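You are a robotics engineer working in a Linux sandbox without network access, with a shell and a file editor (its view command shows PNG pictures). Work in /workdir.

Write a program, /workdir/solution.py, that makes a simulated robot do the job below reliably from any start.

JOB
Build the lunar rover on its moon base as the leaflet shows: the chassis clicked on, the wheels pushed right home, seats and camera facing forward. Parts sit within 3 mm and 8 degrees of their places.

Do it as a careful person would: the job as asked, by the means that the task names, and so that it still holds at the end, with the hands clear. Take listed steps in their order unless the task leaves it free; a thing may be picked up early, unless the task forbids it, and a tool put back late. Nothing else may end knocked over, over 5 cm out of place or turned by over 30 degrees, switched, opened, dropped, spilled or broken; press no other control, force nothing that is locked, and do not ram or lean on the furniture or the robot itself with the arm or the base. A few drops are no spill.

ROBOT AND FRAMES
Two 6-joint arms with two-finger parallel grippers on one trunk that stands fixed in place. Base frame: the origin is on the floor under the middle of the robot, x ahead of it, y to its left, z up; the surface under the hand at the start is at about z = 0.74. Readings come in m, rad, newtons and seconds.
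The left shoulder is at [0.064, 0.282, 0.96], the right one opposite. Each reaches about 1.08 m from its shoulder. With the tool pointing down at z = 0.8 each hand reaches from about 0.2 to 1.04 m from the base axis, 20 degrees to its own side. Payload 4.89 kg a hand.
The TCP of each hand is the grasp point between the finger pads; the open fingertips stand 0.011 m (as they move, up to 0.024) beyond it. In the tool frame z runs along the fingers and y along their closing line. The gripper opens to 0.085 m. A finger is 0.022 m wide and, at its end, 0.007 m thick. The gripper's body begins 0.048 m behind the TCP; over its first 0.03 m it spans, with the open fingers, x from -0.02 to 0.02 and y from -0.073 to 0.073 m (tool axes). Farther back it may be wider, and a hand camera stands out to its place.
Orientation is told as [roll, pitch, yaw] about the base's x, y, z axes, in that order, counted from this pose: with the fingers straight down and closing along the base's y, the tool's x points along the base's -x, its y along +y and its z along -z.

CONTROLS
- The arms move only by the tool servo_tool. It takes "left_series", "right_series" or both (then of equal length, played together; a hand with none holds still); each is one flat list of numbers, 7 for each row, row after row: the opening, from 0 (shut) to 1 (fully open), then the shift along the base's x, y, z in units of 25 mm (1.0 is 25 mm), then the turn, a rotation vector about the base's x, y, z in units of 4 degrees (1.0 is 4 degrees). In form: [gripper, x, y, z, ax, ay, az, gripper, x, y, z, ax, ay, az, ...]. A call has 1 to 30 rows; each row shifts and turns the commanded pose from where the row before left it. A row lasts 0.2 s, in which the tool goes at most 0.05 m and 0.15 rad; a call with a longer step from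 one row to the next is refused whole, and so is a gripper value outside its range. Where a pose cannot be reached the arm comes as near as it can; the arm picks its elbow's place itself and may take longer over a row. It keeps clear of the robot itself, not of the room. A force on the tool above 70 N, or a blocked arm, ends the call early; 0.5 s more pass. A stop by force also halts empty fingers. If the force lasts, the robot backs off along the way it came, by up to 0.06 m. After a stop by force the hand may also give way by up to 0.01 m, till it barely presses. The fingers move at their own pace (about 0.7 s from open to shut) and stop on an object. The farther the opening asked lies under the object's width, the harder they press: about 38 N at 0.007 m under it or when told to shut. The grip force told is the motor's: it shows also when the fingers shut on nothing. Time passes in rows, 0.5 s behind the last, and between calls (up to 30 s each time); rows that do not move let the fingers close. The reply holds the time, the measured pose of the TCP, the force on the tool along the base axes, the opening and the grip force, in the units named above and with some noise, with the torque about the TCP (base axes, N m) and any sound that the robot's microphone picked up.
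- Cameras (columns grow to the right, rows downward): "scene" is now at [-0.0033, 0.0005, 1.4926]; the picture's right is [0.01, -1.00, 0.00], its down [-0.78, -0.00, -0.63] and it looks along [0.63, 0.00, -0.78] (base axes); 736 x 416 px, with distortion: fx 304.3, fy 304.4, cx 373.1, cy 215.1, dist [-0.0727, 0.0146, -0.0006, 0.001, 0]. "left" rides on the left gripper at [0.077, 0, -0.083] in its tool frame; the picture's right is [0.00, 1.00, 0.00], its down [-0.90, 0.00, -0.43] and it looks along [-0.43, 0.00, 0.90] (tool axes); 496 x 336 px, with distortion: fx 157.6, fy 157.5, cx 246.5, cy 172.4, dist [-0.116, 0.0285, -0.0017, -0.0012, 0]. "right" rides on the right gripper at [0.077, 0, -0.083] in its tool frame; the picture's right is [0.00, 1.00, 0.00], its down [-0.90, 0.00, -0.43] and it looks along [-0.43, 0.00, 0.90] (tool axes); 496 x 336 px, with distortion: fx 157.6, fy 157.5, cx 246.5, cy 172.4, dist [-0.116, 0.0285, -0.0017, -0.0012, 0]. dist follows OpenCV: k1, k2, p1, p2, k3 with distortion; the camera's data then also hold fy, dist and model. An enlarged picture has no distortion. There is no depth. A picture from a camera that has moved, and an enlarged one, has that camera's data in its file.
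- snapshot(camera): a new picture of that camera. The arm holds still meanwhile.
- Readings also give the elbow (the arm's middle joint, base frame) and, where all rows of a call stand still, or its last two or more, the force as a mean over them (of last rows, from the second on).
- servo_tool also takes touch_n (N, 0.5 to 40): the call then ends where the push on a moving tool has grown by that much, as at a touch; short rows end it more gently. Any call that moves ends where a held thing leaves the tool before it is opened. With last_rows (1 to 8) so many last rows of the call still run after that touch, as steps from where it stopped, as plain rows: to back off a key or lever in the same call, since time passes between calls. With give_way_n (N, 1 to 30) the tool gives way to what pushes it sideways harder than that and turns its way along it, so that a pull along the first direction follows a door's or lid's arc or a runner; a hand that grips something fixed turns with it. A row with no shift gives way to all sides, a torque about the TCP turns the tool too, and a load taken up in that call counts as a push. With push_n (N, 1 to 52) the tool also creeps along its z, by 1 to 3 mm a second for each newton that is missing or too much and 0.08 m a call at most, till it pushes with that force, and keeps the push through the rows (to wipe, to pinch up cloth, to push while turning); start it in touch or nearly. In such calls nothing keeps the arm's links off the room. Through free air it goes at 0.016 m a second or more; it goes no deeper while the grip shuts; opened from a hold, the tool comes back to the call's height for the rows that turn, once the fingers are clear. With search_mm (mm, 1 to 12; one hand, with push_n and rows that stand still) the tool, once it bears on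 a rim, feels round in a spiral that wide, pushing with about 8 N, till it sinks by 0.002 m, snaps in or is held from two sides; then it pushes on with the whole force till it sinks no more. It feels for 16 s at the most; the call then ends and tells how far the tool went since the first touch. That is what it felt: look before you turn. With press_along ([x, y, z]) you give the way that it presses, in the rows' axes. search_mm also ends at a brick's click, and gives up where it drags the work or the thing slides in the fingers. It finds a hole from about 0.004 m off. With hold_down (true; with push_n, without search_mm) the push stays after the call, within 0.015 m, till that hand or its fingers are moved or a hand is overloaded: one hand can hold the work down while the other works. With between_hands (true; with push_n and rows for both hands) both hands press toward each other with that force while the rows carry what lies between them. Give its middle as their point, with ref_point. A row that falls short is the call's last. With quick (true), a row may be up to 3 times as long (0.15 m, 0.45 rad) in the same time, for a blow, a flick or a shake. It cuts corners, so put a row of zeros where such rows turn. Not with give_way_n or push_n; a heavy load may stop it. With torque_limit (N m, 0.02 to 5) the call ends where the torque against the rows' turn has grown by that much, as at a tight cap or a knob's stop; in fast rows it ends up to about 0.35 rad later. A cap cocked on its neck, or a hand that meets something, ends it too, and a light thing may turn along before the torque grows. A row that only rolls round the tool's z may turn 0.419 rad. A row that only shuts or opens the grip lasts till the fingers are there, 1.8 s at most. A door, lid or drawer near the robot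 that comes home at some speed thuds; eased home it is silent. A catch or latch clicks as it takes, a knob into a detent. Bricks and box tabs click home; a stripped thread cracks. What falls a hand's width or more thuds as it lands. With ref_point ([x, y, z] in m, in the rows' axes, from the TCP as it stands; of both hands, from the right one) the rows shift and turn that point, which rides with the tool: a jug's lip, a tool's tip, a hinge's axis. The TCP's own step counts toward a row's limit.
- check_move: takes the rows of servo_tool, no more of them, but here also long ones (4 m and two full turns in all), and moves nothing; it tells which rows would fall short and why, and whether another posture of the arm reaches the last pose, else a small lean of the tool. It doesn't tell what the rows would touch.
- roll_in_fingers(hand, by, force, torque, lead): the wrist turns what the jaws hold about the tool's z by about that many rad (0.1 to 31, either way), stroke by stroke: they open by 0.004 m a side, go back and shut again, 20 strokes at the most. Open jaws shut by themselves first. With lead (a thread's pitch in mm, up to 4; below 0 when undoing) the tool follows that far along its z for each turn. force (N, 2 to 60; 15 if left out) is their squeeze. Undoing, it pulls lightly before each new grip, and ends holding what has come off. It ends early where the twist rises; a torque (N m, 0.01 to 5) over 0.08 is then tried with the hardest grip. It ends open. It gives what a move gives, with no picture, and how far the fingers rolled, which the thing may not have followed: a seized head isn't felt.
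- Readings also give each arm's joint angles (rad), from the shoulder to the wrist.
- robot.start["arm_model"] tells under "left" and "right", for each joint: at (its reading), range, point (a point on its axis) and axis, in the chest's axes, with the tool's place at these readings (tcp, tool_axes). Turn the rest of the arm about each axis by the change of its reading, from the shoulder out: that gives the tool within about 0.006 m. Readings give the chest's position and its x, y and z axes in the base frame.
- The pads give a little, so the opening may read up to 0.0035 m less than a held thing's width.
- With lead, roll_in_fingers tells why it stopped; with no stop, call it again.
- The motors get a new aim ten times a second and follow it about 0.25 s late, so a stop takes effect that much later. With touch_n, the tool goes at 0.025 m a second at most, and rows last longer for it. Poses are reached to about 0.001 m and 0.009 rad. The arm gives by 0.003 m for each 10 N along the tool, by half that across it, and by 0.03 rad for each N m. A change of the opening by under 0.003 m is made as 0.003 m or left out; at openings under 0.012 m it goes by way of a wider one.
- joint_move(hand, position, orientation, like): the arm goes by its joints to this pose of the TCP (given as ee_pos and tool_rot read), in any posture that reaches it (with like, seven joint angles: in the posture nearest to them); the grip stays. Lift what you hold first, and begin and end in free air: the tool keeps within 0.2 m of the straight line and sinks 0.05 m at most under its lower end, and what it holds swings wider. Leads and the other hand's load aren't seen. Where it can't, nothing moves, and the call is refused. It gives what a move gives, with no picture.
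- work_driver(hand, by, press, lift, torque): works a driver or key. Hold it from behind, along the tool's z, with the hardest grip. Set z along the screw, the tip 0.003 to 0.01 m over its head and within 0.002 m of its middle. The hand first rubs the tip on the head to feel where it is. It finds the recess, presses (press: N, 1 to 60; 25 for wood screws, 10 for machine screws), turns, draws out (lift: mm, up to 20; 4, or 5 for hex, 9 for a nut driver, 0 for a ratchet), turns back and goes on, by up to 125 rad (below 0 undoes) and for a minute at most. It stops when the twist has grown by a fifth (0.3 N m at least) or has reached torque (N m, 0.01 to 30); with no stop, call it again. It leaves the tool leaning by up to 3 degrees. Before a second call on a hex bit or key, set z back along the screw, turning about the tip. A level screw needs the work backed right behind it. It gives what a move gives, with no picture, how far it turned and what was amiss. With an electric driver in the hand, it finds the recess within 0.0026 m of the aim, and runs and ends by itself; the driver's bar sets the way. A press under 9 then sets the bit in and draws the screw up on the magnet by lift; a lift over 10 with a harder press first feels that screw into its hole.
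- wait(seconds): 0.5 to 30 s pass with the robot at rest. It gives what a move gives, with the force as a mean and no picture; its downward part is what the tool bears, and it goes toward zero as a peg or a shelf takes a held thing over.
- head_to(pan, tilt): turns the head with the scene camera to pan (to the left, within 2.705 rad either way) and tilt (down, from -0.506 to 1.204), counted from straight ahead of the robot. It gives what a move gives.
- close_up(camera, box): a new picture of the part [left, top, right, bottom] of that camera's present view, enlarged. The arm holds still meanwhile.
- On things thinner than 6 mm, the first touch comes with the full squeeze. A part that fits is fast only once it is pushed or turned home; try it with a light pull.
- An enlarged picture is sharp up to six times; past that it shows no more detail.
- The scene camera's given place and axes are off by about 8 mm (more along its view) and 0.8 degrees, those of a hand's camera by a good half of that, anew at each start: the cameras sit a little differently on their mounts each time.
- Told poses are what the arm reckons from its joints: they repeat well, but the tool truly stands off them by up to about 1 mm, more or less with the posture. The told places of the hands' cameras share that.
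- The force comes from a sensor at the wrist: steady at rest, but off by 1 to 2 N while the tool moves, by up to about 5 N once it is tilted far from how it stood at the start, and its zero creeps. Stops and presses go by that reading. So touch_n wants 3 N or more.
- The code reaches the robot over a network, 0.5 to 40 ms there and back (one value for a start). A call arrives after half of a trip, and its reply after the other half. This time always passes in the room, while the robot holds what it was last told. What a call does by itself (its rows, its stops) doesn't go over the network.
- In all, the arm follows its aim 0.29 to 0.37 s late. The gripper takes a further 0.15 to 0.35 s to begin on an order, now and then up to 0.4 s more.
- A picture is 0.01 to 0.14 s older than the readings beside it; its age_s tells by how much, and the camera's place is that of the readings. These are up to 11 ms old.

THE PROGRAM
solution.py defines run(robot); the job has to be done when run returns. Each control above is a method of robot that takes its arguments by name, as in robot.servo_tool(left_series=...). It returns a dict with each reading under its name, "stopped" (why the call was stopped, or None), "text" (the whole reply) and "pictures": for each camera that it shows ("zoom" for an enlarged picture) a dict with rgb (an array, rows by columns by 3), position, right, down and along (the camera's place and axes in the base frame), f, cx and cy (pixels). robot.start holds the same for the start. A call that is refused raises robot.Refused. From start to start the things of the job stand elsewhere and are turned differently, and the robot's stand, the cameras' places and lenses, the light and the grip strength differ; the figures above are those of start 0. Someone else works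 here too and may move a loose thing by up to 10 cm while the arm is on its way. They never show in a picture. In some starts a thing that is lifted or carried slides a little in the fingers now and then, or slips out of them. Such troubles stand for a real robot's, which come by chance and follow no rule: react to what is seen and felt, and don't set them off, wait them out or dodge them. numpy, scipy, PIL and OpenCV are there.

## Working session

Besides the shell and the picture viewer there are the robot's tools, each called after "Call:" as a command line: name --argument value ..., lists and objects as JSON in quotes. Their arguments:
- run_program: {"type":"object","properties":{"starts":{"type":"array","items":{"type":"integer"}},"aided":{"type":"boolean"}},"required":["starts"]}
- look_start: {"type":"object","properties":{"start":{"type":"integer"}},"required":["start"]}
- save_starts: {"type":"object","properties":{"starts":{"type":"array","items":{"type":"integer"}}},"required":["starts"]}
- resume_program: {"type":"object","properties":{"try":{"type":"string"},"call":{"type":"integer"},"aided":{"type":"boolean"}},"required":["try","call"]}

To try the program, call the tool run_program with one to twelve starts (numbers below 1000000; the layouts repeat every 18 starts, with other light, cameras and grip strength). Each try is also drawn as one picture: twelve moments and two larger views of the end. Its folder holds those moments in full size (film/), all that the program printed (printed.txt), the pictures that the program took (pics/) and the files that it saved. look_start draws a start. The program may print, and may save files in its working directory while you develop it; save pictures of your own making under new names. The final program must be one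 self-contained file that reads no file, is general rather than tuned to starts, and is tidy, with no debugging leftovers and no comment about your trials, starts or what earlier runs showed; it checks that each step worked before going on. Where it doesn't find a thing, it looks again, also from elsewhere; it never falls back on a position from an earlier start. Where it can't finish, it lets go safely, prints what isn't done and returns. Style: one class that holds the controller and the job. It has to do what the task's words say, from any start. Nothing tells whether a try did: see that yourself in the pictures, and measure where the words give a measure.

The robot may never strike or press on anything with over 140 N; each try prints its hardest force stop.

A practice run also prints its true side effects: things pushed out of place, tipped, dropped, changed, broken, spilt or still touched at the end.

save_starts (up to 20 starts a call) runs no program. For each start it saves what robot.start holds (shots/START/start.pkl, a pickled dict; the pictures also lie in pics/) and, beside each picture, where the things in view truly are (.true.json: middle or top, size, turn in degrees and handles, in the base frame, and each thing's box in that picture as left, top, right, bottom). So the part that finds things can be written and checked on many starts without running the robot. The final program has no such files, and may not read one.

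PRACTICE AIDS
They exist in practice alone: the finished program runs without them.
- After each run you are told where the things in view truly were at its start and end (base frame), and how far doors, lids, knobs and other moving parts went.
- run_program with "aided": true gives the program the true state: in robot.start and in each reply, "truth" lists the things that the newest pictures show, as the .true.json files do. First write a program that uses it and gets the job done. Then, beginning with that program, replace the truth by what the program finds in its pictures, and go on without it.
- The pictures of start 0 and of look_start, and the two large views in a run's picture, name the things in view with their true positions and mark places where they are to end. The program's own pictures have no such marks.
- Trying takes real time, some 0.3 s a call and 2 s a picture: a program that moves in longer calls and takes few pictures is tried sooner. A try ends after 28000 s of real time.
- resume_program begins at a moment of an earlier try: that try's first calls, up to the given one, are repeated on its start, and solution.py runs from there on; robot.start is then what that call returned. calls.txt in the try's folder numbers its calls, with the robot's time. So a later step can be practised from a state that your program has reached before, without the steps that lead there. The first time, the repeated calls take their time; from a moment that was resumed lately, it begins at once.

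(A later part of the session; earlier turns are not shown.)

```bash
cd /workdir/dev; cat plan.py see.py
```

```text
from models import *

# ---------------------------------------------------------------- the hand and the arm

OPEN = 0.085
DOWN = np.diag([-1.0, 1.0, -1.0])
PICK_SPARE, RELEASE_SPARE, SQUEEZE = 8 * MM, 4 * MM, 3 * MM


def fingertip(width):
    """How far beyond the TCP the fingers end at this opening."""
    return np.sqrt(0.0567 ** 2 - (width / 2 - 0.0055) ** 2) - 0.032


def fingers(width, spare=0.0):
    """Boxes (tool frame) round the fingers as they open from width by spare, and round their way back."""
    tip, inner, outer = fingertip(width) / MM, width / 2 / MM, (width + spare) / 2 / MM
    return [box(half, (side * inner, side * (outer + thick)), (-140, tip - back))
            for side in SIDES for half, thick, back in ((11, 7.5, 0), (11, 14, 7), (17, 34, 36))
            ] + [box(20, 58 + 0.36 * outer, (-140, -45))]


def gripper(width, spare=0.0):
    return fingers(width, spare) + [box((-52, 99), 16, (-140, -76)), box(40, 40, (-200, -88))]


def wrist(side, points, alongs):
    """For tools at these points and along these ways: the wrist's joints, and where the tool's x points at no roll."""
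    shoulder, centre = np.array([0.06, 0.42 * side, 0.96]), points - 0.242 * alongs
    x, y, _ = np.moveaxis(centre - shoulder, -1, 0)
    bearing = np.arctan2(y, x) + side * np.arcsin(0.127 / np.maximum(np.hypot(x, y), 0.13))
    left = np.stack([-np.sin(bearing), np.cos(bearing), 0 * bearing], -1)
    back = unit(np.cross(left, alongs))
    joints = np.stack([centre, centre + 0.1 * back, centre + 0.1 * back + 0.127 * side * left], -2)
    return Record(joints=joints, back=back, stretch=np.linalg.norm(joints[..., 2, :] - shoulder, axis=-1))


def roll(side, tools):
    """The angle of the wrist's last joint for these poses of the tool."""
    back = wrist(side, tools[..., :3, 3], tools[..., :3, 2]).back
    return np.arctan2(-np.sum(back * tools[..., :3, 1], -1), np.sum(back * tools[..., :3, 0], -1))


def route(side, stations, stride=0.035, swing=0.11):
    """The tool's poses, one to a row, through these stations, so that the wrist never has to roll past its end."""
    poses = []
    for start, end in zip(stations, stations[1:]):
        rolls = roll(side, np.array([start, end]))
        for count in itertools.count(1):
            t = np.linspace(0, 1, count + 1)[:, None]
            points, z = (1 - t) * start[:3, 3] + t * end[:3, 3], unit((1 - t) * start[:3, 2] + t * end[:3, 2])
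            back, rolled = wrist(side, points, z).back, (1 - t) * rolls[0] + t * rolls[1]
            x = np.cos(rolled) * back + np.sin(rolled) * np.cross(z, back)
            leg = pose(np.stack([x, np.cross(z, x), z], -1), points)
            shifts, turns = differences(leg[:-1], leg[1:])
            if np.linalg.norm(shifts[0]) <= stride and np.linalg.norm(turns, axis=1).max() <= swing:
                break
        poses += list(leg[1:])
    return np.array(poses)


def differences(start, end):
    """The shifts and rotation vectors that lead from the start poses to the end poses."""
    turns = end[..., :3, :3] @ np.swapaxes(start[..., :3, :3], -1, -2)
    return end[..., :3, 3] - start[..., :3, 3], Rotation.from_matrix(turns).as_rotvec()


def rows(poses, opening):
    """The rows of servo_tool that lead from the first pose through the others."""
    shifts, turns = differences(poses[:-1], poses[1:])
    return np.c_[np.full(len(shifts), np.clip(opening / OPEN, 0, 1)), shifts / 0.025, np.degrees(turns) / 4].ravel().tolist()


# ---------------------------------------------------------------- clearances and grasps

def over(slab, points, margin=0.0):
    """Which points lie over the mat or the base."""
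    local = (points - slab.at[:3, 3]) @ slab.at[:3, :2]
    return (np.abs(local) < slab.model.solids[0].span[:2, 1] + margin).all(-1)


def ground(room, points, margin=0.0):
    """The height of the table, the mat or the base under these points."""
    height = np.full(np.shape(points)[:-1], TABLE)
    for slab in room.slabs:
        height = np.where(over(slab, points, margin), slab.at[2, 3] + slab.model.solids[0].span[2, 1], height)
    return height


def gaps(solids, tools, points):
    """For each pose of the tool, how far its boxes stay from the points."""
    local = np.ascontiguousarray(np.swapaxes(carry(inv(tools), points), 1, 2), np.float32)
    least = np.full(len(tools), 0.1)
    for solid in solids:
        centre, half = np.float32([solid.span.mean(1), np.diff(solid.span)[:, 0] / 2])[..., None]
        least = np.minimum(least, (np.abs(local - centre) - half).max(1).min(1, initial=0.1))
    return least


def clearance(room, solids, tools):
    """For each pose of the tool, how far its boxes stay from the things and from the ground."""
    tips = carry(tools, np.concatenate([corners(solid) for solid in solids]))
    least = (tips[..., 2] - ground(room, tips, 3 * MM)).min(1)
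    for chunk in np.array_split(np.flatnonzero(least > 0), len(tools) // 40 + 1):
        if len(chunk):
            low, high = tips[chunk].min((0, 1)) - 0.03, tips[chunk].max((0, 1)) + 0.03
            near = room.points[((room.points > low) & (room.points < high)).all(1)]
            least[chunk] = np.minimum(least[chunk], gaps(solids, tools[chunk], near))
    return least


def strain(room, side, tools):
    """How awkward each pose of the tool is for the arm: endless where it is out of reach or in the way."""
    arm = wrist(side, tools[..., :3, 3], tools[..., :3, 2])
    tilt, rolled = angle(tools[..., :3, 2], -EZ), np.abs(roll(side, tools))
    fine = (tilt < 63) & (rolled < 2.85) & (arm.stretch < 0.785) & (arm.stretch > 0.16)
    joints = arm.joints[fine]
    fine[fine] = ((np.minimum(room.tree.query(joints, distance_upper_bound=0.1)[0], joints[..., 2] - TABLE) > 0.08)
                  & (np.abs(joints[..., 1] - room.slabs[0].at[1, 3]) < 0.68)).all(-1)
    cost = (tilt / 35) ** 2 + (tilt / 55) ** 6 + 0.05 * rolled ** 2 + (np.maximum(arm.stretch - 0.6, 0) / 0.15) ** 2
    return np.where(fine, cost, np.inf)


def crowding(gap):
    return np.where(gap > 0.4 * MM, 4 * np.maximum(1 - gap / (4.5 * MM), 0) ** 2, np.inf)


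@functools.cache
def grasps(kind):
    """For each grip of a part: its width and axis, the tool's poses in the part's frame, and how poorly each holds."""
    found = []
    for axis, patch in GRIPS[kind]:
        closing, centre, width = np.eye(3)[axis], patch.span.mean(1), np.ptp(patch.span[axis])
        cells = np.array(list(itertools.product(*(centre[[k]] if k == axis else steps(*patch.span[k], MM)
                                                  for k in range(3)))))
        tools, depths = [], []
        for bearing, y, aside, depth in itertools.product(
                range(0, 360, 15), (closing, -closing), (-6, -3, 0, 3, 6), (-6, -4, -2, 0, 2, 4, 7, 10)):
            z = turn(np.radians(bearing) * closing) @ EZ
            x = np.cross(y, z)
            tools.append(pose(np.c_[x, y, z], centre + aside * MM * x + (depth * MM - fingertip(width)) * z))
            depths.append(depth - abs(aside) / 2)
        tools = np.array(tools)
        x, _, z = np.moveaxis(carry(inv(tools), cells), -1, 0)
        covered = np.clip(np.minimum(11 * MM - np.abs(x), fingertip(width) - z) / (4 * MM), 0, 1).sum(1)
        hold = np.minimum(covered / min(covered.max(), 220), 1)
        cost = 5 * (1 - hold) ** 2 + 0.04 * (10 - np.array(depths)) + 0.5 * len(found)
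        good = (hold > 0.25) & (gaps(fingers(width + 2 * MM), tools, MODELS[kind].points) > 0.5 * MM)
        found.append(Record(width=width, axis=axis, tools=tools[good], cost=cost[good]))
    return found


def equals(kind, at):
    """The poses that show a part just as this one does; for a round one, among them one with a level y."""
    level_way = np.cross(EZ, at[:3, 2])
    if len(SAME[kind]) > 2 and np.linalg.norm(level_way) > 0.05:
        y = unit(level_way)
        at = pose(np.c_[np.cross(y, at[:3, 2]), y, at[:3, 2]], at[:3, 3])
    return at @ SAME[kind]


def transfers(room, kind, at, goals, run_up):
    """The ways to take a part and to bring it over the run-up to one of the goal poses, the best first."""
    found = []
    for grip in grasps(kind):
        ends = [poses[None] @ grip.tools[:, None] for poses in (equals(kind, at), goals)]
        costs = [np.array([strain(room, side, tools) for side in SIDES]) for tools in ends]
        for k, spare, offsets in ((0, PICK_SPARE, [0 * EZ]), (1, RELEASE_SPARE, [0 * EZ, run_up / 2, run_up])):
            possible = np.isfinite(costs[k] + costs[1 - k].min(2, keepdims=True)).any(0)
            gap = np.min([clearance(room, gripper(grip.width, spare), shift(offset) @ ends[k][possible])
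                          for offset in offsets], 0)
            costs[k][:, possible] += crowding(gap)
        total = grip.cost + costs[0].min(2) + costs[1].min(2) - 2 * at[1, 3] * np.array(SIDES)[:, None]
        for hand, row in enumerate(total):
            for g in np.argsort(row)[:min(3, np.isfinite(row).sum())]:
                start, end = (cost[hand, g].argmin() for cost in costs)
                found.append(Record(cost=row[g], side=SIDES[hand], width=grip.width, axis=grip.axis, goal=goals[end],
                                    pick=ends[0][g, start], held=inv(grip.tools[g])))
    return sorted(found, key=lambda way: way.cost)


def surroundings(things):
    """What a moving hand has to keep clear of; the mat comes first."""
    points = np.concatenate([carry(t.at, t.model.points) for t in things if t.kind != "mat"])
    return Record(slabs=[t for t in things if t.kind in ("mat", "base")], points=points, tree=KDTree(points))


def free_spot(room, near):
    """A roomy point of the mat, not far from this one."""
    mat = room.slabs[0]
    grid = carry(mat.at, np.array([(x, y, 0) for x in steps(-0.36, 0.36, 0.02) for y in steps(-0.12, 0.12, 0.02)]))
    space = KDTree(room.points[:, :2]).query(grid[:, :2])[0]
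    return grid[np.argmax(np.minimum(space, 0.07) - 0.05 * np.linalg.norm(grid - near, axis=1))]


def resting(model, turns, spot):
    """The poses, turned in these ways, in which a thing stands on a point."""
    return pose(turns, spot - turns @ model.middle * [1, 1, 0] - np.outer((model.points @ turns[:, 2].T).min(0), EZ))


def layings(room, kind, at):
    """The ways to put a part down in the open: upright if it can be done, else on a side, lying crosswise."""
    model, spot = MODELS[kind], free_spot(room, at[:3, 3])
    sides = [(0.72, 0, 0.69)] if kind == "dish" else [EY, -EY, -EX, EX]
    for up in [EZ] + sides * int(angle(at[:3, 2], EZ) > 35):
        turns = postures([up], 15)
        turns = turns[np.abs(turns[:, 0, 2]) < 0.3]
        if ways := transfers(room, kind, at, resting(model, turns, spot), 0.01 * EZ):
            return ways
    return []


def passage(room, side, solids, start, goal):
    """The lowest way through free air from one pose of the tool to another."""
    best = None
    for rise, nearer in [(rise, 0) for rise in (0, 0.02, 0.045, 0.075, 0.11)] + [(0.05, 0.12), (0.15, 0.12), (0.25, 0)]:
        height = max(start[2, 3], goal[2, 3]) + rise
        first, last = (shift(0, 0, height - end[2, 3]) @ end for end in (start, goal))
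        across = route(side, [first, last])
        middle = shift(-nearer, 0, 0) @ across[len(across) // 2]
        tools = np.r_[[first], route(side, [first, middle, last], stride=0.015)]
        joints = wrist(side, tools[:, :3, 3], tools[:, :3, 2]).joints
        gap = min(clearance(room, solids, tools).min(), room.tree.query(joints)[0].min() - 0.065)
        if best is None or gap > best[0] + MM:
            best = gap, [first, middle, last, goal]
        if gap > 0.014:
            break
    return best[1]


def viewpoint(room, hand, point, bearing, dip, distance):
    """A pose of the tool from which its camera sees the point about along this bearing and dip (degrees)."""
    options = np.array(list(itertools.product(range(-60, 61, 15), (0, 10, 20, 30), (0, 0.03, 0.06, 0.1))))
    yaw, pitch = np.radians(bearing + options[:, 0]), np.radians(np.minimum(dip + options[:, 1], 88))
    sight = np.c_[np.cos(yaw) * np.cos(pitch), np.sin(yaw) * np.cos(pitch), -np.sin(pitch)]
    rots = turn(np.outer(yaw, EZ)) @ turn(np.outer(pitch - np.radians(76.5), EY)) @ DOWN
    tools = pose(rots, point - sight * (distance + options[:, 2:]) - rots @ hand.eye[:3, 3])
    cost = np.abs(options) @ [1 / 15, 1 / 10, 1 / 0.03] + 0.2 * strain(room, hand.side, tools)
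    cost[clearance(room, gripper(hand.opening), tools) < 0.02] = np.inf
    return tools[cost.argmin()] if np.isfinite(cost.min()) else None
from plan import *

# ---------------------------------------------------------------- finding the kit's things

def centre(thing):
    return carry(thing.at, thing.model.middle[None])[0]


def apart(kind, poses, other):
    """How far (m) and by how many degrees the poses of a part differ from another, its symmetry apart."""
    tipped, turned = (angle(poses[..., :3, k], other[:3, k]) for k in (2, 0))
    if kind == "wheel":
        tipped = np.minimum(tipped, 180 - tipped)
    turned = {1: turned, 2: np.minimum(turned, 180 - turned)}.get(len(SAME[kind]), 0)
    return np.linalg.norm(poses[..., :3, 3] - other[:3, 3], axis=-1), np.maximum(tipped, turned)


def distinct(kind, poses, scores, count):
    """The best poses and their scores, without those that nearly repeat a better one."""
    kept = []
    for k in np.argsort(-scores):
        way, turned = apart(kind, poses[kept], poses[k])
        if len(kept) < count and ((way > 2 * MM) | (turned > 10)).all():
            kept.append(k)
    return poses[kept], scores[kept]


def unrest(room, model, poses):
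    """A penalty for poses that are sunk into the ground or, off the base, float over it."""
    points = carry(poses, model.rough.points)
    sunk = (ground(room, points, -3 * MM) - points[..., 2]).max(1)
    afloat = (points[..., 2] - ground(room, points, 3 * MM)).min(1) * ~over(room.slabs[-1], points).any(1)
    return 0.03 * np.clip(np.maximum(sunk, afloat) / MM - 1.5, 0, 4)


def locate(room, kind, views, point, radius, floors, guesses=()):
    """A part's best pose near the point: at, its merit, and its lead over the best that is turned otherwise."""
    model, lone = MODELS[kind], len(views) == 1
    ways = np.diag([1, 1, 0.3, 0.7, 0.7, 1]) if lone else ANYHOW
    poses = np.concatenate([search(model, TURNS[kind], view, point, radius, floor, 24 if lone else 40 // len(floors))
                            for view in views for floor in floors] + [np.reshape(guesses, (-1, 4, 4))])
    poses = fit(model.rough, poses, views, [model.grain] if lone else [1.6 * model.grain, model.grain], ways)
    poses, _ = distinct(kind, poses, merit(model, poses, views, 0.7 * model.grain), 5 if lone else 10)
    poses = fit(model, poses, views, [0.7 * model.grain, 0.5 * MM][:len(views)], ways)
    scores = merit(model, poses, views, 0.5 * MM) - unrest(room, model, poses) * (0.3 if lone else 1)
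    poses, scores = distinct(kind, poses, scores + 0.03 * (poses[:, 2, 2] > 0.9) * lone, 10)
    rivals = scores[apart(kind, poses, poses[0])[1] > 30]
    return Record(kind=kind, model=model, at=poses[0], merit=scores[0], lead=scores[0] - rivals.max(initial=0))


def find_flat(kind, turns, view, points, radius, floor, ways=LEVEL):
    """The best pose of the mat, the base or the leaflet near one of the points, and its merit."""
    model = MODELS[kind]
    poses = np.concatenate([search(model, turns, view, point, radius, floor, 4) for point in points])
    poses = fit(model, poses, [view], [model.grain, model.grain / 3], ways)
    scores = merit(model, poses, [view], model.grain / 3)
    return poses[scores.argmax()], scores.max()


def settle(room, kind, at):
    """A loose part's pose, put right by what follows from its resting on the ground, where it nearly does."""
    model, up = MODELS[kind], at[2, :3]
    exact = unit(up * (np.abs(up) > 0.05))
    if np.abs(exact).max() > 0.999 or kind == "wheel":
        at = at @ shift(model.middle) @ pose(turn(np.cross(exact, up))) @ shift(-model.middle)
    points = carry(at, model.points)
    least, most = ((ground(room, points, margin) - points[:, 2]).max() for margin in (-3 * MM, 3 * MM))
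    rise = np.clip(0, least, most)
    return shift(0, 0, rise * (abs(rise) < 2.5 * MM)) @ at


def sideways(model, at, view, upward=1.0):
    """The two shifts that move a thing across the view's line of sight; upward weighs their part along z."""
    sight = unit(carry(at, model.middle[None])[0] - view.camera[:3, 3])
    right = unit(np.cross(view.camera[:3, 1], sight))
    return np.pad(unit(np.array([right, np.cross(sight, right)]) * [1, 1, upward]), ((0, 0), (0, 3)))


def realign(model, at, view, upward=1.0):
    """The pose shifted a little, to where one view shows the thing, and its support there."""
    poses = np.concatenate([fit(model, at, [view], grains, sideways(model, at, view, upward))
                            for grains in ([0.4 * MM], [0.8 * MM, 0.4 * MM])])
    scores = support(model, poses, [view], 0.4 * MM)
    return poses[scores.argmax()], scores.max()


def in_fingers(model, at, view):
    """A held part's pose from a view, given the pose that it should have; None if the view doesn't show it.

    One view tells distance poorly, so the plainest account wins: it sits as before, it has slid down, or else.
    """
    across = view.tool[:3, 1]
    down = unit(across * across[2] - EZ)
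    slides = np.pad([across, down, np.cross(across, down)], ((0, 0), (0, 3)))
    pads, grains = (view.tool @ shift(0, 0, 0.012))[:3, 3], [0.8 * MM, 0.4 * MM]
    lower = [shift(drop * MM * down) for drop in (0, 3, 6, 10, 14)]
    tipped = [shift(pads) @ pose(turn(tilt * across)) @ shift(-pads) for tilt in (0, -0.2, 0.2, -0.45, 0.45)]
    poses = np.concatenate([
        [realign(model, at, view)[0]],
        fit(model, lower @ at, [view], grains, slides[:2]),
        fit(model, [low @ tip @ at for low in lower[::2] for tip in tipped], [view], grains,
            [*slides, np.r_[0, 0, 0, across]])])
    scores = support(model, poses, [view], 0.4 * MM)
    moved = np.linalg.norm((poses - at)[:, :3, 3], axis=1)
    doubts = np.r_[0.2 * (moved[0] > 0.8 * MM), [0.04] * len(lower), [0.2] * 3 * len(tipped)] + 3 * moved
    best = np.argmax(scores - doubts)
    return poses[best] if scores[best] > 0.35 else None


def shows(view, point):
    return (np.abs(project(view, point)[0] / view.rgb.shape[1::-1] - 0.5) < 0.48).all(-1)


def assembly(things, focus):
    """One model of the things as they stand, in the robot's frame."""
    whole = {key: np.concatenate([getattr(t.model, key) @ t.at[:3, :3].T for t in things])
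             for key in ("tangent", "face_a", "face_b")}
    whole |= {key: np.concatenate([getattr(t.model, key) for t in things]) for key in ("rounding", "limb")}
    hulls, owner = [], []
    for t in things:
        owner += list(np.where(t.model.owner < 0, -1, t.model.owner + len(hulls)))
        hulls += [(n @ t.at[:3, :3].T, d + n @ t.at[:3, :3].T @ t.at[:3, 3]) for n, d in t.model.hulls]
    return Record(**whole, point=np.concatenate([carry(t.at, t.model.point) for t in things]), hulls=hulls,
                  owner=np.array(owner), middle=focus, size=0.05)


def zoom_box(lens, direction, half_angle):
    """The box of a camera's plain picture round a direction (camera's frame), this high to either side."""
    size = np.array(lens["rgb"].shape[1::-1])
    x = direction[:2] / direction[2]
    middle = (lens["cx"], lens["cy"]) + lens["f"] * x * (1 + lens["dist"][0] * (x @ x) + lens["dist"][1] * (x @ x) ** 2)
    half = size / size[1] * np.clip(lens["f"] * half_angle, size[1] / 12, size[1] / 2.2)
    middle = np.clip(middle, half, size - half)
    return [round(c) for c in (*(middle - half), *(middle + half))]
```

```bash
cd /workdir/dev; sed -n 1,300p job.py
```

```text
from see import *

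# ---------------------------------------------------------------- the controller and the job


PARKED = {side: pose(DOWN, (0.4, 0.52 * side, 1.15)) for side in SIDES}
HAND_DOUBT = np.array([0.003, 0.003, 0.006, 0.008, 0.008, 0.008])
SCENE_DOUBT = np.array([0.005, 0.005, 0.012, 0.01, 0.01, 0.01])
PROBES = [(0, 0), (1.4, 0), (-1.4, 0), (0, 1.4), (0, -1.4), (2.8, 0), (-2.8, 0), (1.6, 1.6), (-1.6, -1.6), (1.6, -1.6),
          (-1.6, 1.6), (4.2, 0), (-4.2, 0)]
NEARBY = 0.035 * np.array([(x, y, 0) for x in range(-3, 4) for y in range(-3, 4) if x * x + y * y < 12])


class Setback(Exception):
    """A step didn't work; a new look and a new try may mend it."""


class Impasse(Exception):
    """The job can't be finished."""


class RoverBuilder:
    MOST_SETBACKS = 14

    def __init__(self, robot):
        self.robot, self.now = robot, robot.start
        self.hands = {side: self.new_hand(name, side) for name, side in (("left", 1), ("right", -1))}
        self.scene_mount = np.eye(4)
        self.mat = self.base = self.leaflet = self.table = None
        self.parts = [Record(kind=step.kind, model=MODELS[step.kind], at=None, last=None, views=[], step=None,
                             laid=0) for step in STEPS]
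        self.mistaken = []
        self.calibrated = self.clicked = False

    def new_hand(self, name, side):
        hand = Record(name=name, side=side, opening=OPEN, mount=np.eye(4), lens=self.now["pictures"][name], load=None)
        hand.aim = self.tool(hand)
        hand.eye = inv(hand.aim) @ as_view(hand.lens).told
        return hand

    # ------------------------------------------------------------ what is known

    def built(self):
        return [part for part in self.parts if part.step]

    def loose(self):
        return [part for part in self.parts if part.at is not None and not part.step]

    def missing(self, kind):
        return [part for part in self.parts if part.at is None and part.kind == kind]

    def open_steps(self):
        return [step for step in STEPS if not any(part.step is step for part in self.parts)]

    def things(self, but=None):
        """All that is known to stand on the table."""
        held = [hand.load for hand in self.hands.values()]
        return [thing for thing in (self.mat, self.base, self.leaflet, *self.parts)
                if thing and thing.at is not None and not any(thing is other for other in (but, *held))]

    def room(self, but=None):
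        return surroundings(self.things(but))

    def move_rover(self, change):
        for thing in (self.base, *self.built()):
            thing.at = change @ thing.at

    def lose(self, part):
        part.last = part.last if part.at is None else centre(part)
        part.at, part.views, part.step = None, [], None

    # ------------------------------------------------------------ moving

    def tool(self, hand):
        rot = Rotation.from_euler("xyz", self.now[hand.name + "_tool_rot"]).as_matrix() @ DOWN
        return pose(rot, self.now[hand.name + "_ee_pos"])

    def holds(self, hand):
        return self.now[hand.name + "_finger_force"] > 6 and self.now[hand.name + "_width"] > hand.opening - 1.5 * MM

    def play(self, hand, poses, **options):
        """Leads the tool through these poses, one to a row; tells why it stopped early, if it did."""
        for first in range(0, len(poses), 30):
            chunk = np.r_[[hand.aim], poses[first:first + 30]]
            self.now = self.robot.servo_tool(**{hand.name + "_series": rows(chunk, hand.opening)}, **options)
            sounds = self.now["text"].partition("heard:")[2]
            self.clicked = "snap" in sounds or self.clicked and "pop" not in sounds
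            tool = self.tool(hand)
            ahead, turned = differences(tool, chunk[-1])
            hand.aim = pose(turn(np.clip(turned, -0.005, 0.005)) @ tool[:3, :3],
                            tool[:3, 3] + np.clip(ahead, -0.6 * MM, 0.6 * MM))
            if hand.load and not self.holds(hand):
                part, hand.load = hand.load, None
                part.at = tool @ hand.held
                self.lose(part)
                raise Setback(f"the {part.kind} slipped out of the fingers")
            if self.now["stopped"]:
                return self.now["stopped"]
        return None

    def move(self, hand, *stations):
        """Goes through the stations in free air and comes to rest at the last."""
        for way in (stations, stations[-1:], stations[-1:]):
            if stop := self.play(hand, np.r_[route(hand.side, [hand.aim, *way]), [way[-1]]]):
                raise Setback(stop)
            missing, turned = (np.abs(d).max() for d in differences(self.tool(hand), way[-1]))
            if missing < 0.8 * MM and turned < 0.008:
                return
        if missing > 3 * MM or turned > 0.03:
            raise Setback(f"the {hand.name} arm falls short of its aim")

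    def feel(self, hand, goal, stride, newtons=5):
        """Goes straight toward the goal; tells whether it met something."""
        return bool(self.play(hand, route(hand.side, [hand.aim, goal], stride), touch_n=newtons))

    def grip(self, hand, opening):
        if opening != hand.opening:
            hand.opening = opening
            self.play(hand, [hand.aim])

    def travel(self, hand, goal):
        """Goes to a pose over the things on the table, with the other hand out of the way."""
        other = self.hands[-hand.side]
        if not np.allclose(goal, PARKED[hand.side]):
            self.park(other)
        solids = gripper(hand.opening)
        if hand.load:
            points = carry(hand.held, hand.load.model.points) / MM
            solids.append(box(*zip(points.min(0), points.max(0))))
        self.move(hand, *(passage(self.room(), hand.side, solids, hand.aim, goal) if self.base else [goal]))

    def park(self, hand):
        if np.linalg.norm((hand.aim - PARKED[hand.side])[:3, 3]) > 0.01:
            self.travel(hand, PARKED[hand.side])

    def back_off(self, hand):
        """Opens a little from what is between the fingers, and draws back along them."""
        if hand.load:
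            hand.load.at, hand.load.views, hand.load = self.tool(hand) @ hand.held, [], None
        if self.holds(hand):
            self.grip(hand, hand.opening + SQUEEZE + RELEASE_SPARE)
        self.move(hand, hand.aim @ shift(0, 0, -0.045))

    # ------------------------------------------------------------ looking

    def snap(self, hand, point, half_size):
        """An enlarged view of the hand's camera round the point."""
        tool = self.tool(hand)
        direction = carry(inv(tool @ hand.eye @ hand.mount), point[None])[0]
        frame_box = zoom_box(hand.lens, direction, half_size / np.linalg.norm(direction))
        view = as_view(self.robot.close_up(camera=hand.name, box=frame_box)["pictures"]["zoom"], hand.mount)
        hand.eye += 0.1 * (inv(tool) @ view.told - hand.eye)
        view.tool = view.told @ inv(hand.eye)
        view.hand = [(Record(hulls=[planes(s) for s in fingers(hand.opening)], solids=[]), view.tool)]
        return view

    def closely(self, hand, part):
        return self.snap(hand, centre(part), max(0.045, 2.2 * part.model.size))

    def screen(self, views, things):
        """Tells the views that the fingers and these things may hide something."""
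        for view in views:
            view.screens = view.hand + [(t.model, t.at) for t in things
                                        if t.kind != "mat" and shows(view, carry(t.at, t.model.rough.points)).any()]
        return views

    def look(self, hand, point, bearing, dip, distance, half_size):
        """Brings the hand's camera to look at the point, and takes a view."""
        goal = viewpoint(self.room(), hand, point, bearing, dip, distance)
        if goal is None:
            raise Setback(f"the {hand.name} hand can't get a view of {point.round(2)}")
        self.travel(hand, goal)
        return self.snap(hand, point, half_size)

    def hand_near(self, point):
        return self.hands[1 if point[1] > 0 else -1]

    def scene(self, pan=0.0):
        """A sharp view of the table from the head, with the arms out of the way."""
        for hand in self.hands.values():
            self.park(hand)
        self.now = self.robot.head_to(pan=pan, tilt=0.92)
        lens = self.robot.start["pictures"]["scene"]
        middle, scale = np.array([lens["cx"], lens["cy"]] * 2), lens["f"] / 300
        boxes = [middle + scale * np.array([u - 66, v - 37, u + 66, v + 37])
                 for v in (-62, -2, 58) for u in (-165, -55, 55, 165)]
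        tiles = [self.robot.close_up(camera="scene", box=[round(c) for c in b])["pictures"]["zoom"] for b in boxes]
        view = as_view(mosaic(tiles), self.scene_mount)
        view.hand = []
        return view

    def find_stage(self, view):
        """Finds the mat, the table round it, the leaflet and the base in a view of the scene; tells whether it did."""
        seen = level(view, np.array([0.6, 0, TABLE]), MODELS["mat"].grain)
        pixels = np.argwhere(cues(seen)[8 + CHANNELS.index("mat")].T > 0.6)
        if len(pixels) < 100:
            return False
        middle = hit_plane(seen, np.median(pixels, 0), TABLE + MAT)
        mat, _ = find_flat("mat", postures([EZ], 3)[60:], view, [middle], 0.2, TABLE)
        self.table = carry(mat, np.array([(x, y, -MAT) for x in (-0.56, 0.56) for y in (-table_edge(view, mat), 0.33)]))
        places = [*spots(MODELS["base"], view, TABLE + MAT, self.table)[:3], centre(self.base) if self.base else middle]
        base, score = find_flat("base", postures([EZ], 6, 180), view, places, 0.05, TABLE + MAT)
        if score < 0.45:
            return False
        behind = carry(mat, np.array([(x, 0.27, 0.125) for x in (-0.2, 0, 0.2)]))
        leaflet, score = find_flat("leaflet", LEAFLET_TURNS, view, behind, 0.15, TABLE)
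        self.mat = Record(kind="mat", model=MODELS["mat"], at=mat)
        self.leaflet = Record(kind="leaflet", model=MODELS["leaflet"], at=leaflet) if score > 0.5 else None
        self.base = self.base or Record(kind="base", model=MODELS["base"], at=base)
        base = base @ pose(turn(np.pi * EZ * (base[:3, 0] @ self.base.at[:3, 0] < 0)))
        way, turned = apart("base", base, self.base.at)
        if way > 4 * MM or turned > 2:
            self.move_rover(base @ inv(self.base.at))
        return True

    def calibrate_hand(self, hand):
        """Finds how the hand's camera sits on its mount, and with it the base's exact place and way round."""
        model, point = self.base.model, centre(self.base)
        views = [self.look(hand, point, bearing * hand.side, dip, distance, 0.175)
                 for bearing, dip, distance in ((-70, 72, 0.3), (0, 55, 0.27), (70, 72, 0.3), (0, 85, 0.23))]
        at, _ = find_flat("base", postures([EZ], 4, 180), views[-1], [point], 0.04, TABLE + MAT)
        posts = self.snap(hand, carry(at, model.middle[None])[0], 0.045)
        mount, (at,) = calibrate(self.screen(views, []), [(model, at, LEVEL)], [3 * MM, 1.5 * MM, 0], HAND_DOUBT)
        if support(model, at, views, 0)[0] < 0.5:
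            raise Setback(f"the {hand.name} camera doesn't show the base clearly")
        posts.camera = posts.told @ mount
        ways_round = at @ pose(postures([EZ], 180))
        hand.mount, self.base.at = mount, ways_round[support(model, ways_round, [posts], 0).argmax()]

    def calibrate_scene(self, view):
        """Makes the head's camera agree with the hands' about the base."""
        model, at = self.base.model, self.base.at
        seen, _ = find_flat("base", at[None, :3, :3], view, [centre(self.base)], 0.05, TABLE + MAT, ANYHOW)
        view.camera = at @ inv(seen) @ view.camera
        self.scene_mount, _ = calibrate([view], [(model, at, 0 * ANYHOW)], [MM, 0], SCENE_DOUBT)

    def survey(self):
        """Looks the table over from the head: forgets the loose parts that have left their places, and finds them."""
        for pan in (0.0, 0.3, -0.3):
            view = self.scene(pan)
            if self.find_stage(view):
                break
        else:
            raise Setback("the base isn't in sight")
        if not self.calibrated:
            for hand in self.hands.values():
                self.calibrate_hand(hand)
            self.calibrate_scene(view)
            self.calibrated = self.find_stage(view)
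        for part in self.loose():
            self.screen([view], self.things(but=part))
            at = fit(part.model, part.at, [view], [part.model.grain, 0.6 * MM], LEVEL)[0]
            if apart(part.kind, at, part.at)[0] > 5 * MM or merit(part.model, at, [view], 0.5 * MM)[0] < 0.45:
                self.lose(part)
        self.spot(view)

    def spot(self, view):
        """Looks in a view for the parts whose places aren't known, taking the clearest ones first."""
        room, tried, found = self.room(), [], []
        kinds = list(dict.fromkeys(step.kind for step in STEPS))

        def within(pairs, kind, point, distance):
            return any(k in (kind, None) and np.linalg.norm((p - point)[:2]) < distance for k, p in pairs)

        for wanted, bar, extra in ((["chassis"], 0.6, 1), (["wheel", "dish"], 0.7, 1), (kinds, 0.76, 1),
                                   (kinds, 0.66, 3), (kinds, 0.58, 6), (kinds, 0.4, None)):
            self.screen([view], self.things())
            for part in [part for part in self.parts if part.at is None and part.kind in wanted]:
                points = spots(part.model, view, TABLE + MAT, self.table)
                if extra is None and part.last is not None:
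                    points = np.r_[points[:12], part.last + NEARBY]
                for point in points[:extra and extra + len(self.missing(part.kind))]:
                    floor = ground(room, point)
                    point = hit_plane(view, project(view, point)[0], floor + part.model.middle[2])
                    if shows(view, point) and not within(tried, part.kind, point, 0.5 * part.model.size):
                        tried.append((part.kind, point))
                        found.append(locate(room, part.kind, [view], point, max(part.model.size, 0.02), [floor]))
            for sighting in sorted(found, key=lambda sighting: -sighting.merit):
                point, missing = centre(sighting), self.missing(sighting.kind)
                taken = self.mistaken + [(None, centre(part)) for part in self.loose()]
                if sighting.merit > bar and missing and not within(taken, sighting.kind, point, 0.022):
                    missing[0].at = sighting.at

    def examine(self, part):
        """Finds a loose part's exact pose from two or more sides; tells whether it is where it was thought to be."""
        point, room, views = centre(part), self.room(but=part), []
        hand, on_base = self.hand_near(point), over(self.base, point)
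        floors = ground(room, point) + MM * np.array([0, 16, 32, 48, 64] if on_base else [-2])
        for bearing, dip in ((-45, 57), (45, 57), (0, 40), (110, 55), (-110, 55)):
            views.append(self.look(hand, point, bearing * hand.side, dip, 0.22, max(0.06, 2.2 * part.model.size)))
            if len(views) > 1:
                self.screen(views, self.things(but=part))
                found = locate(room, part.kind, views, point, 0.03 if on_base else 0.02, floors, [part.at])
                if found.merit < 0.3 or found.lead > 0.07:
                    break
        for view in views:
            view.levels.clear()
        if found.merit < 0.45:
            self.mistaken.append((part.kind, point))
            self.lose(part)
```

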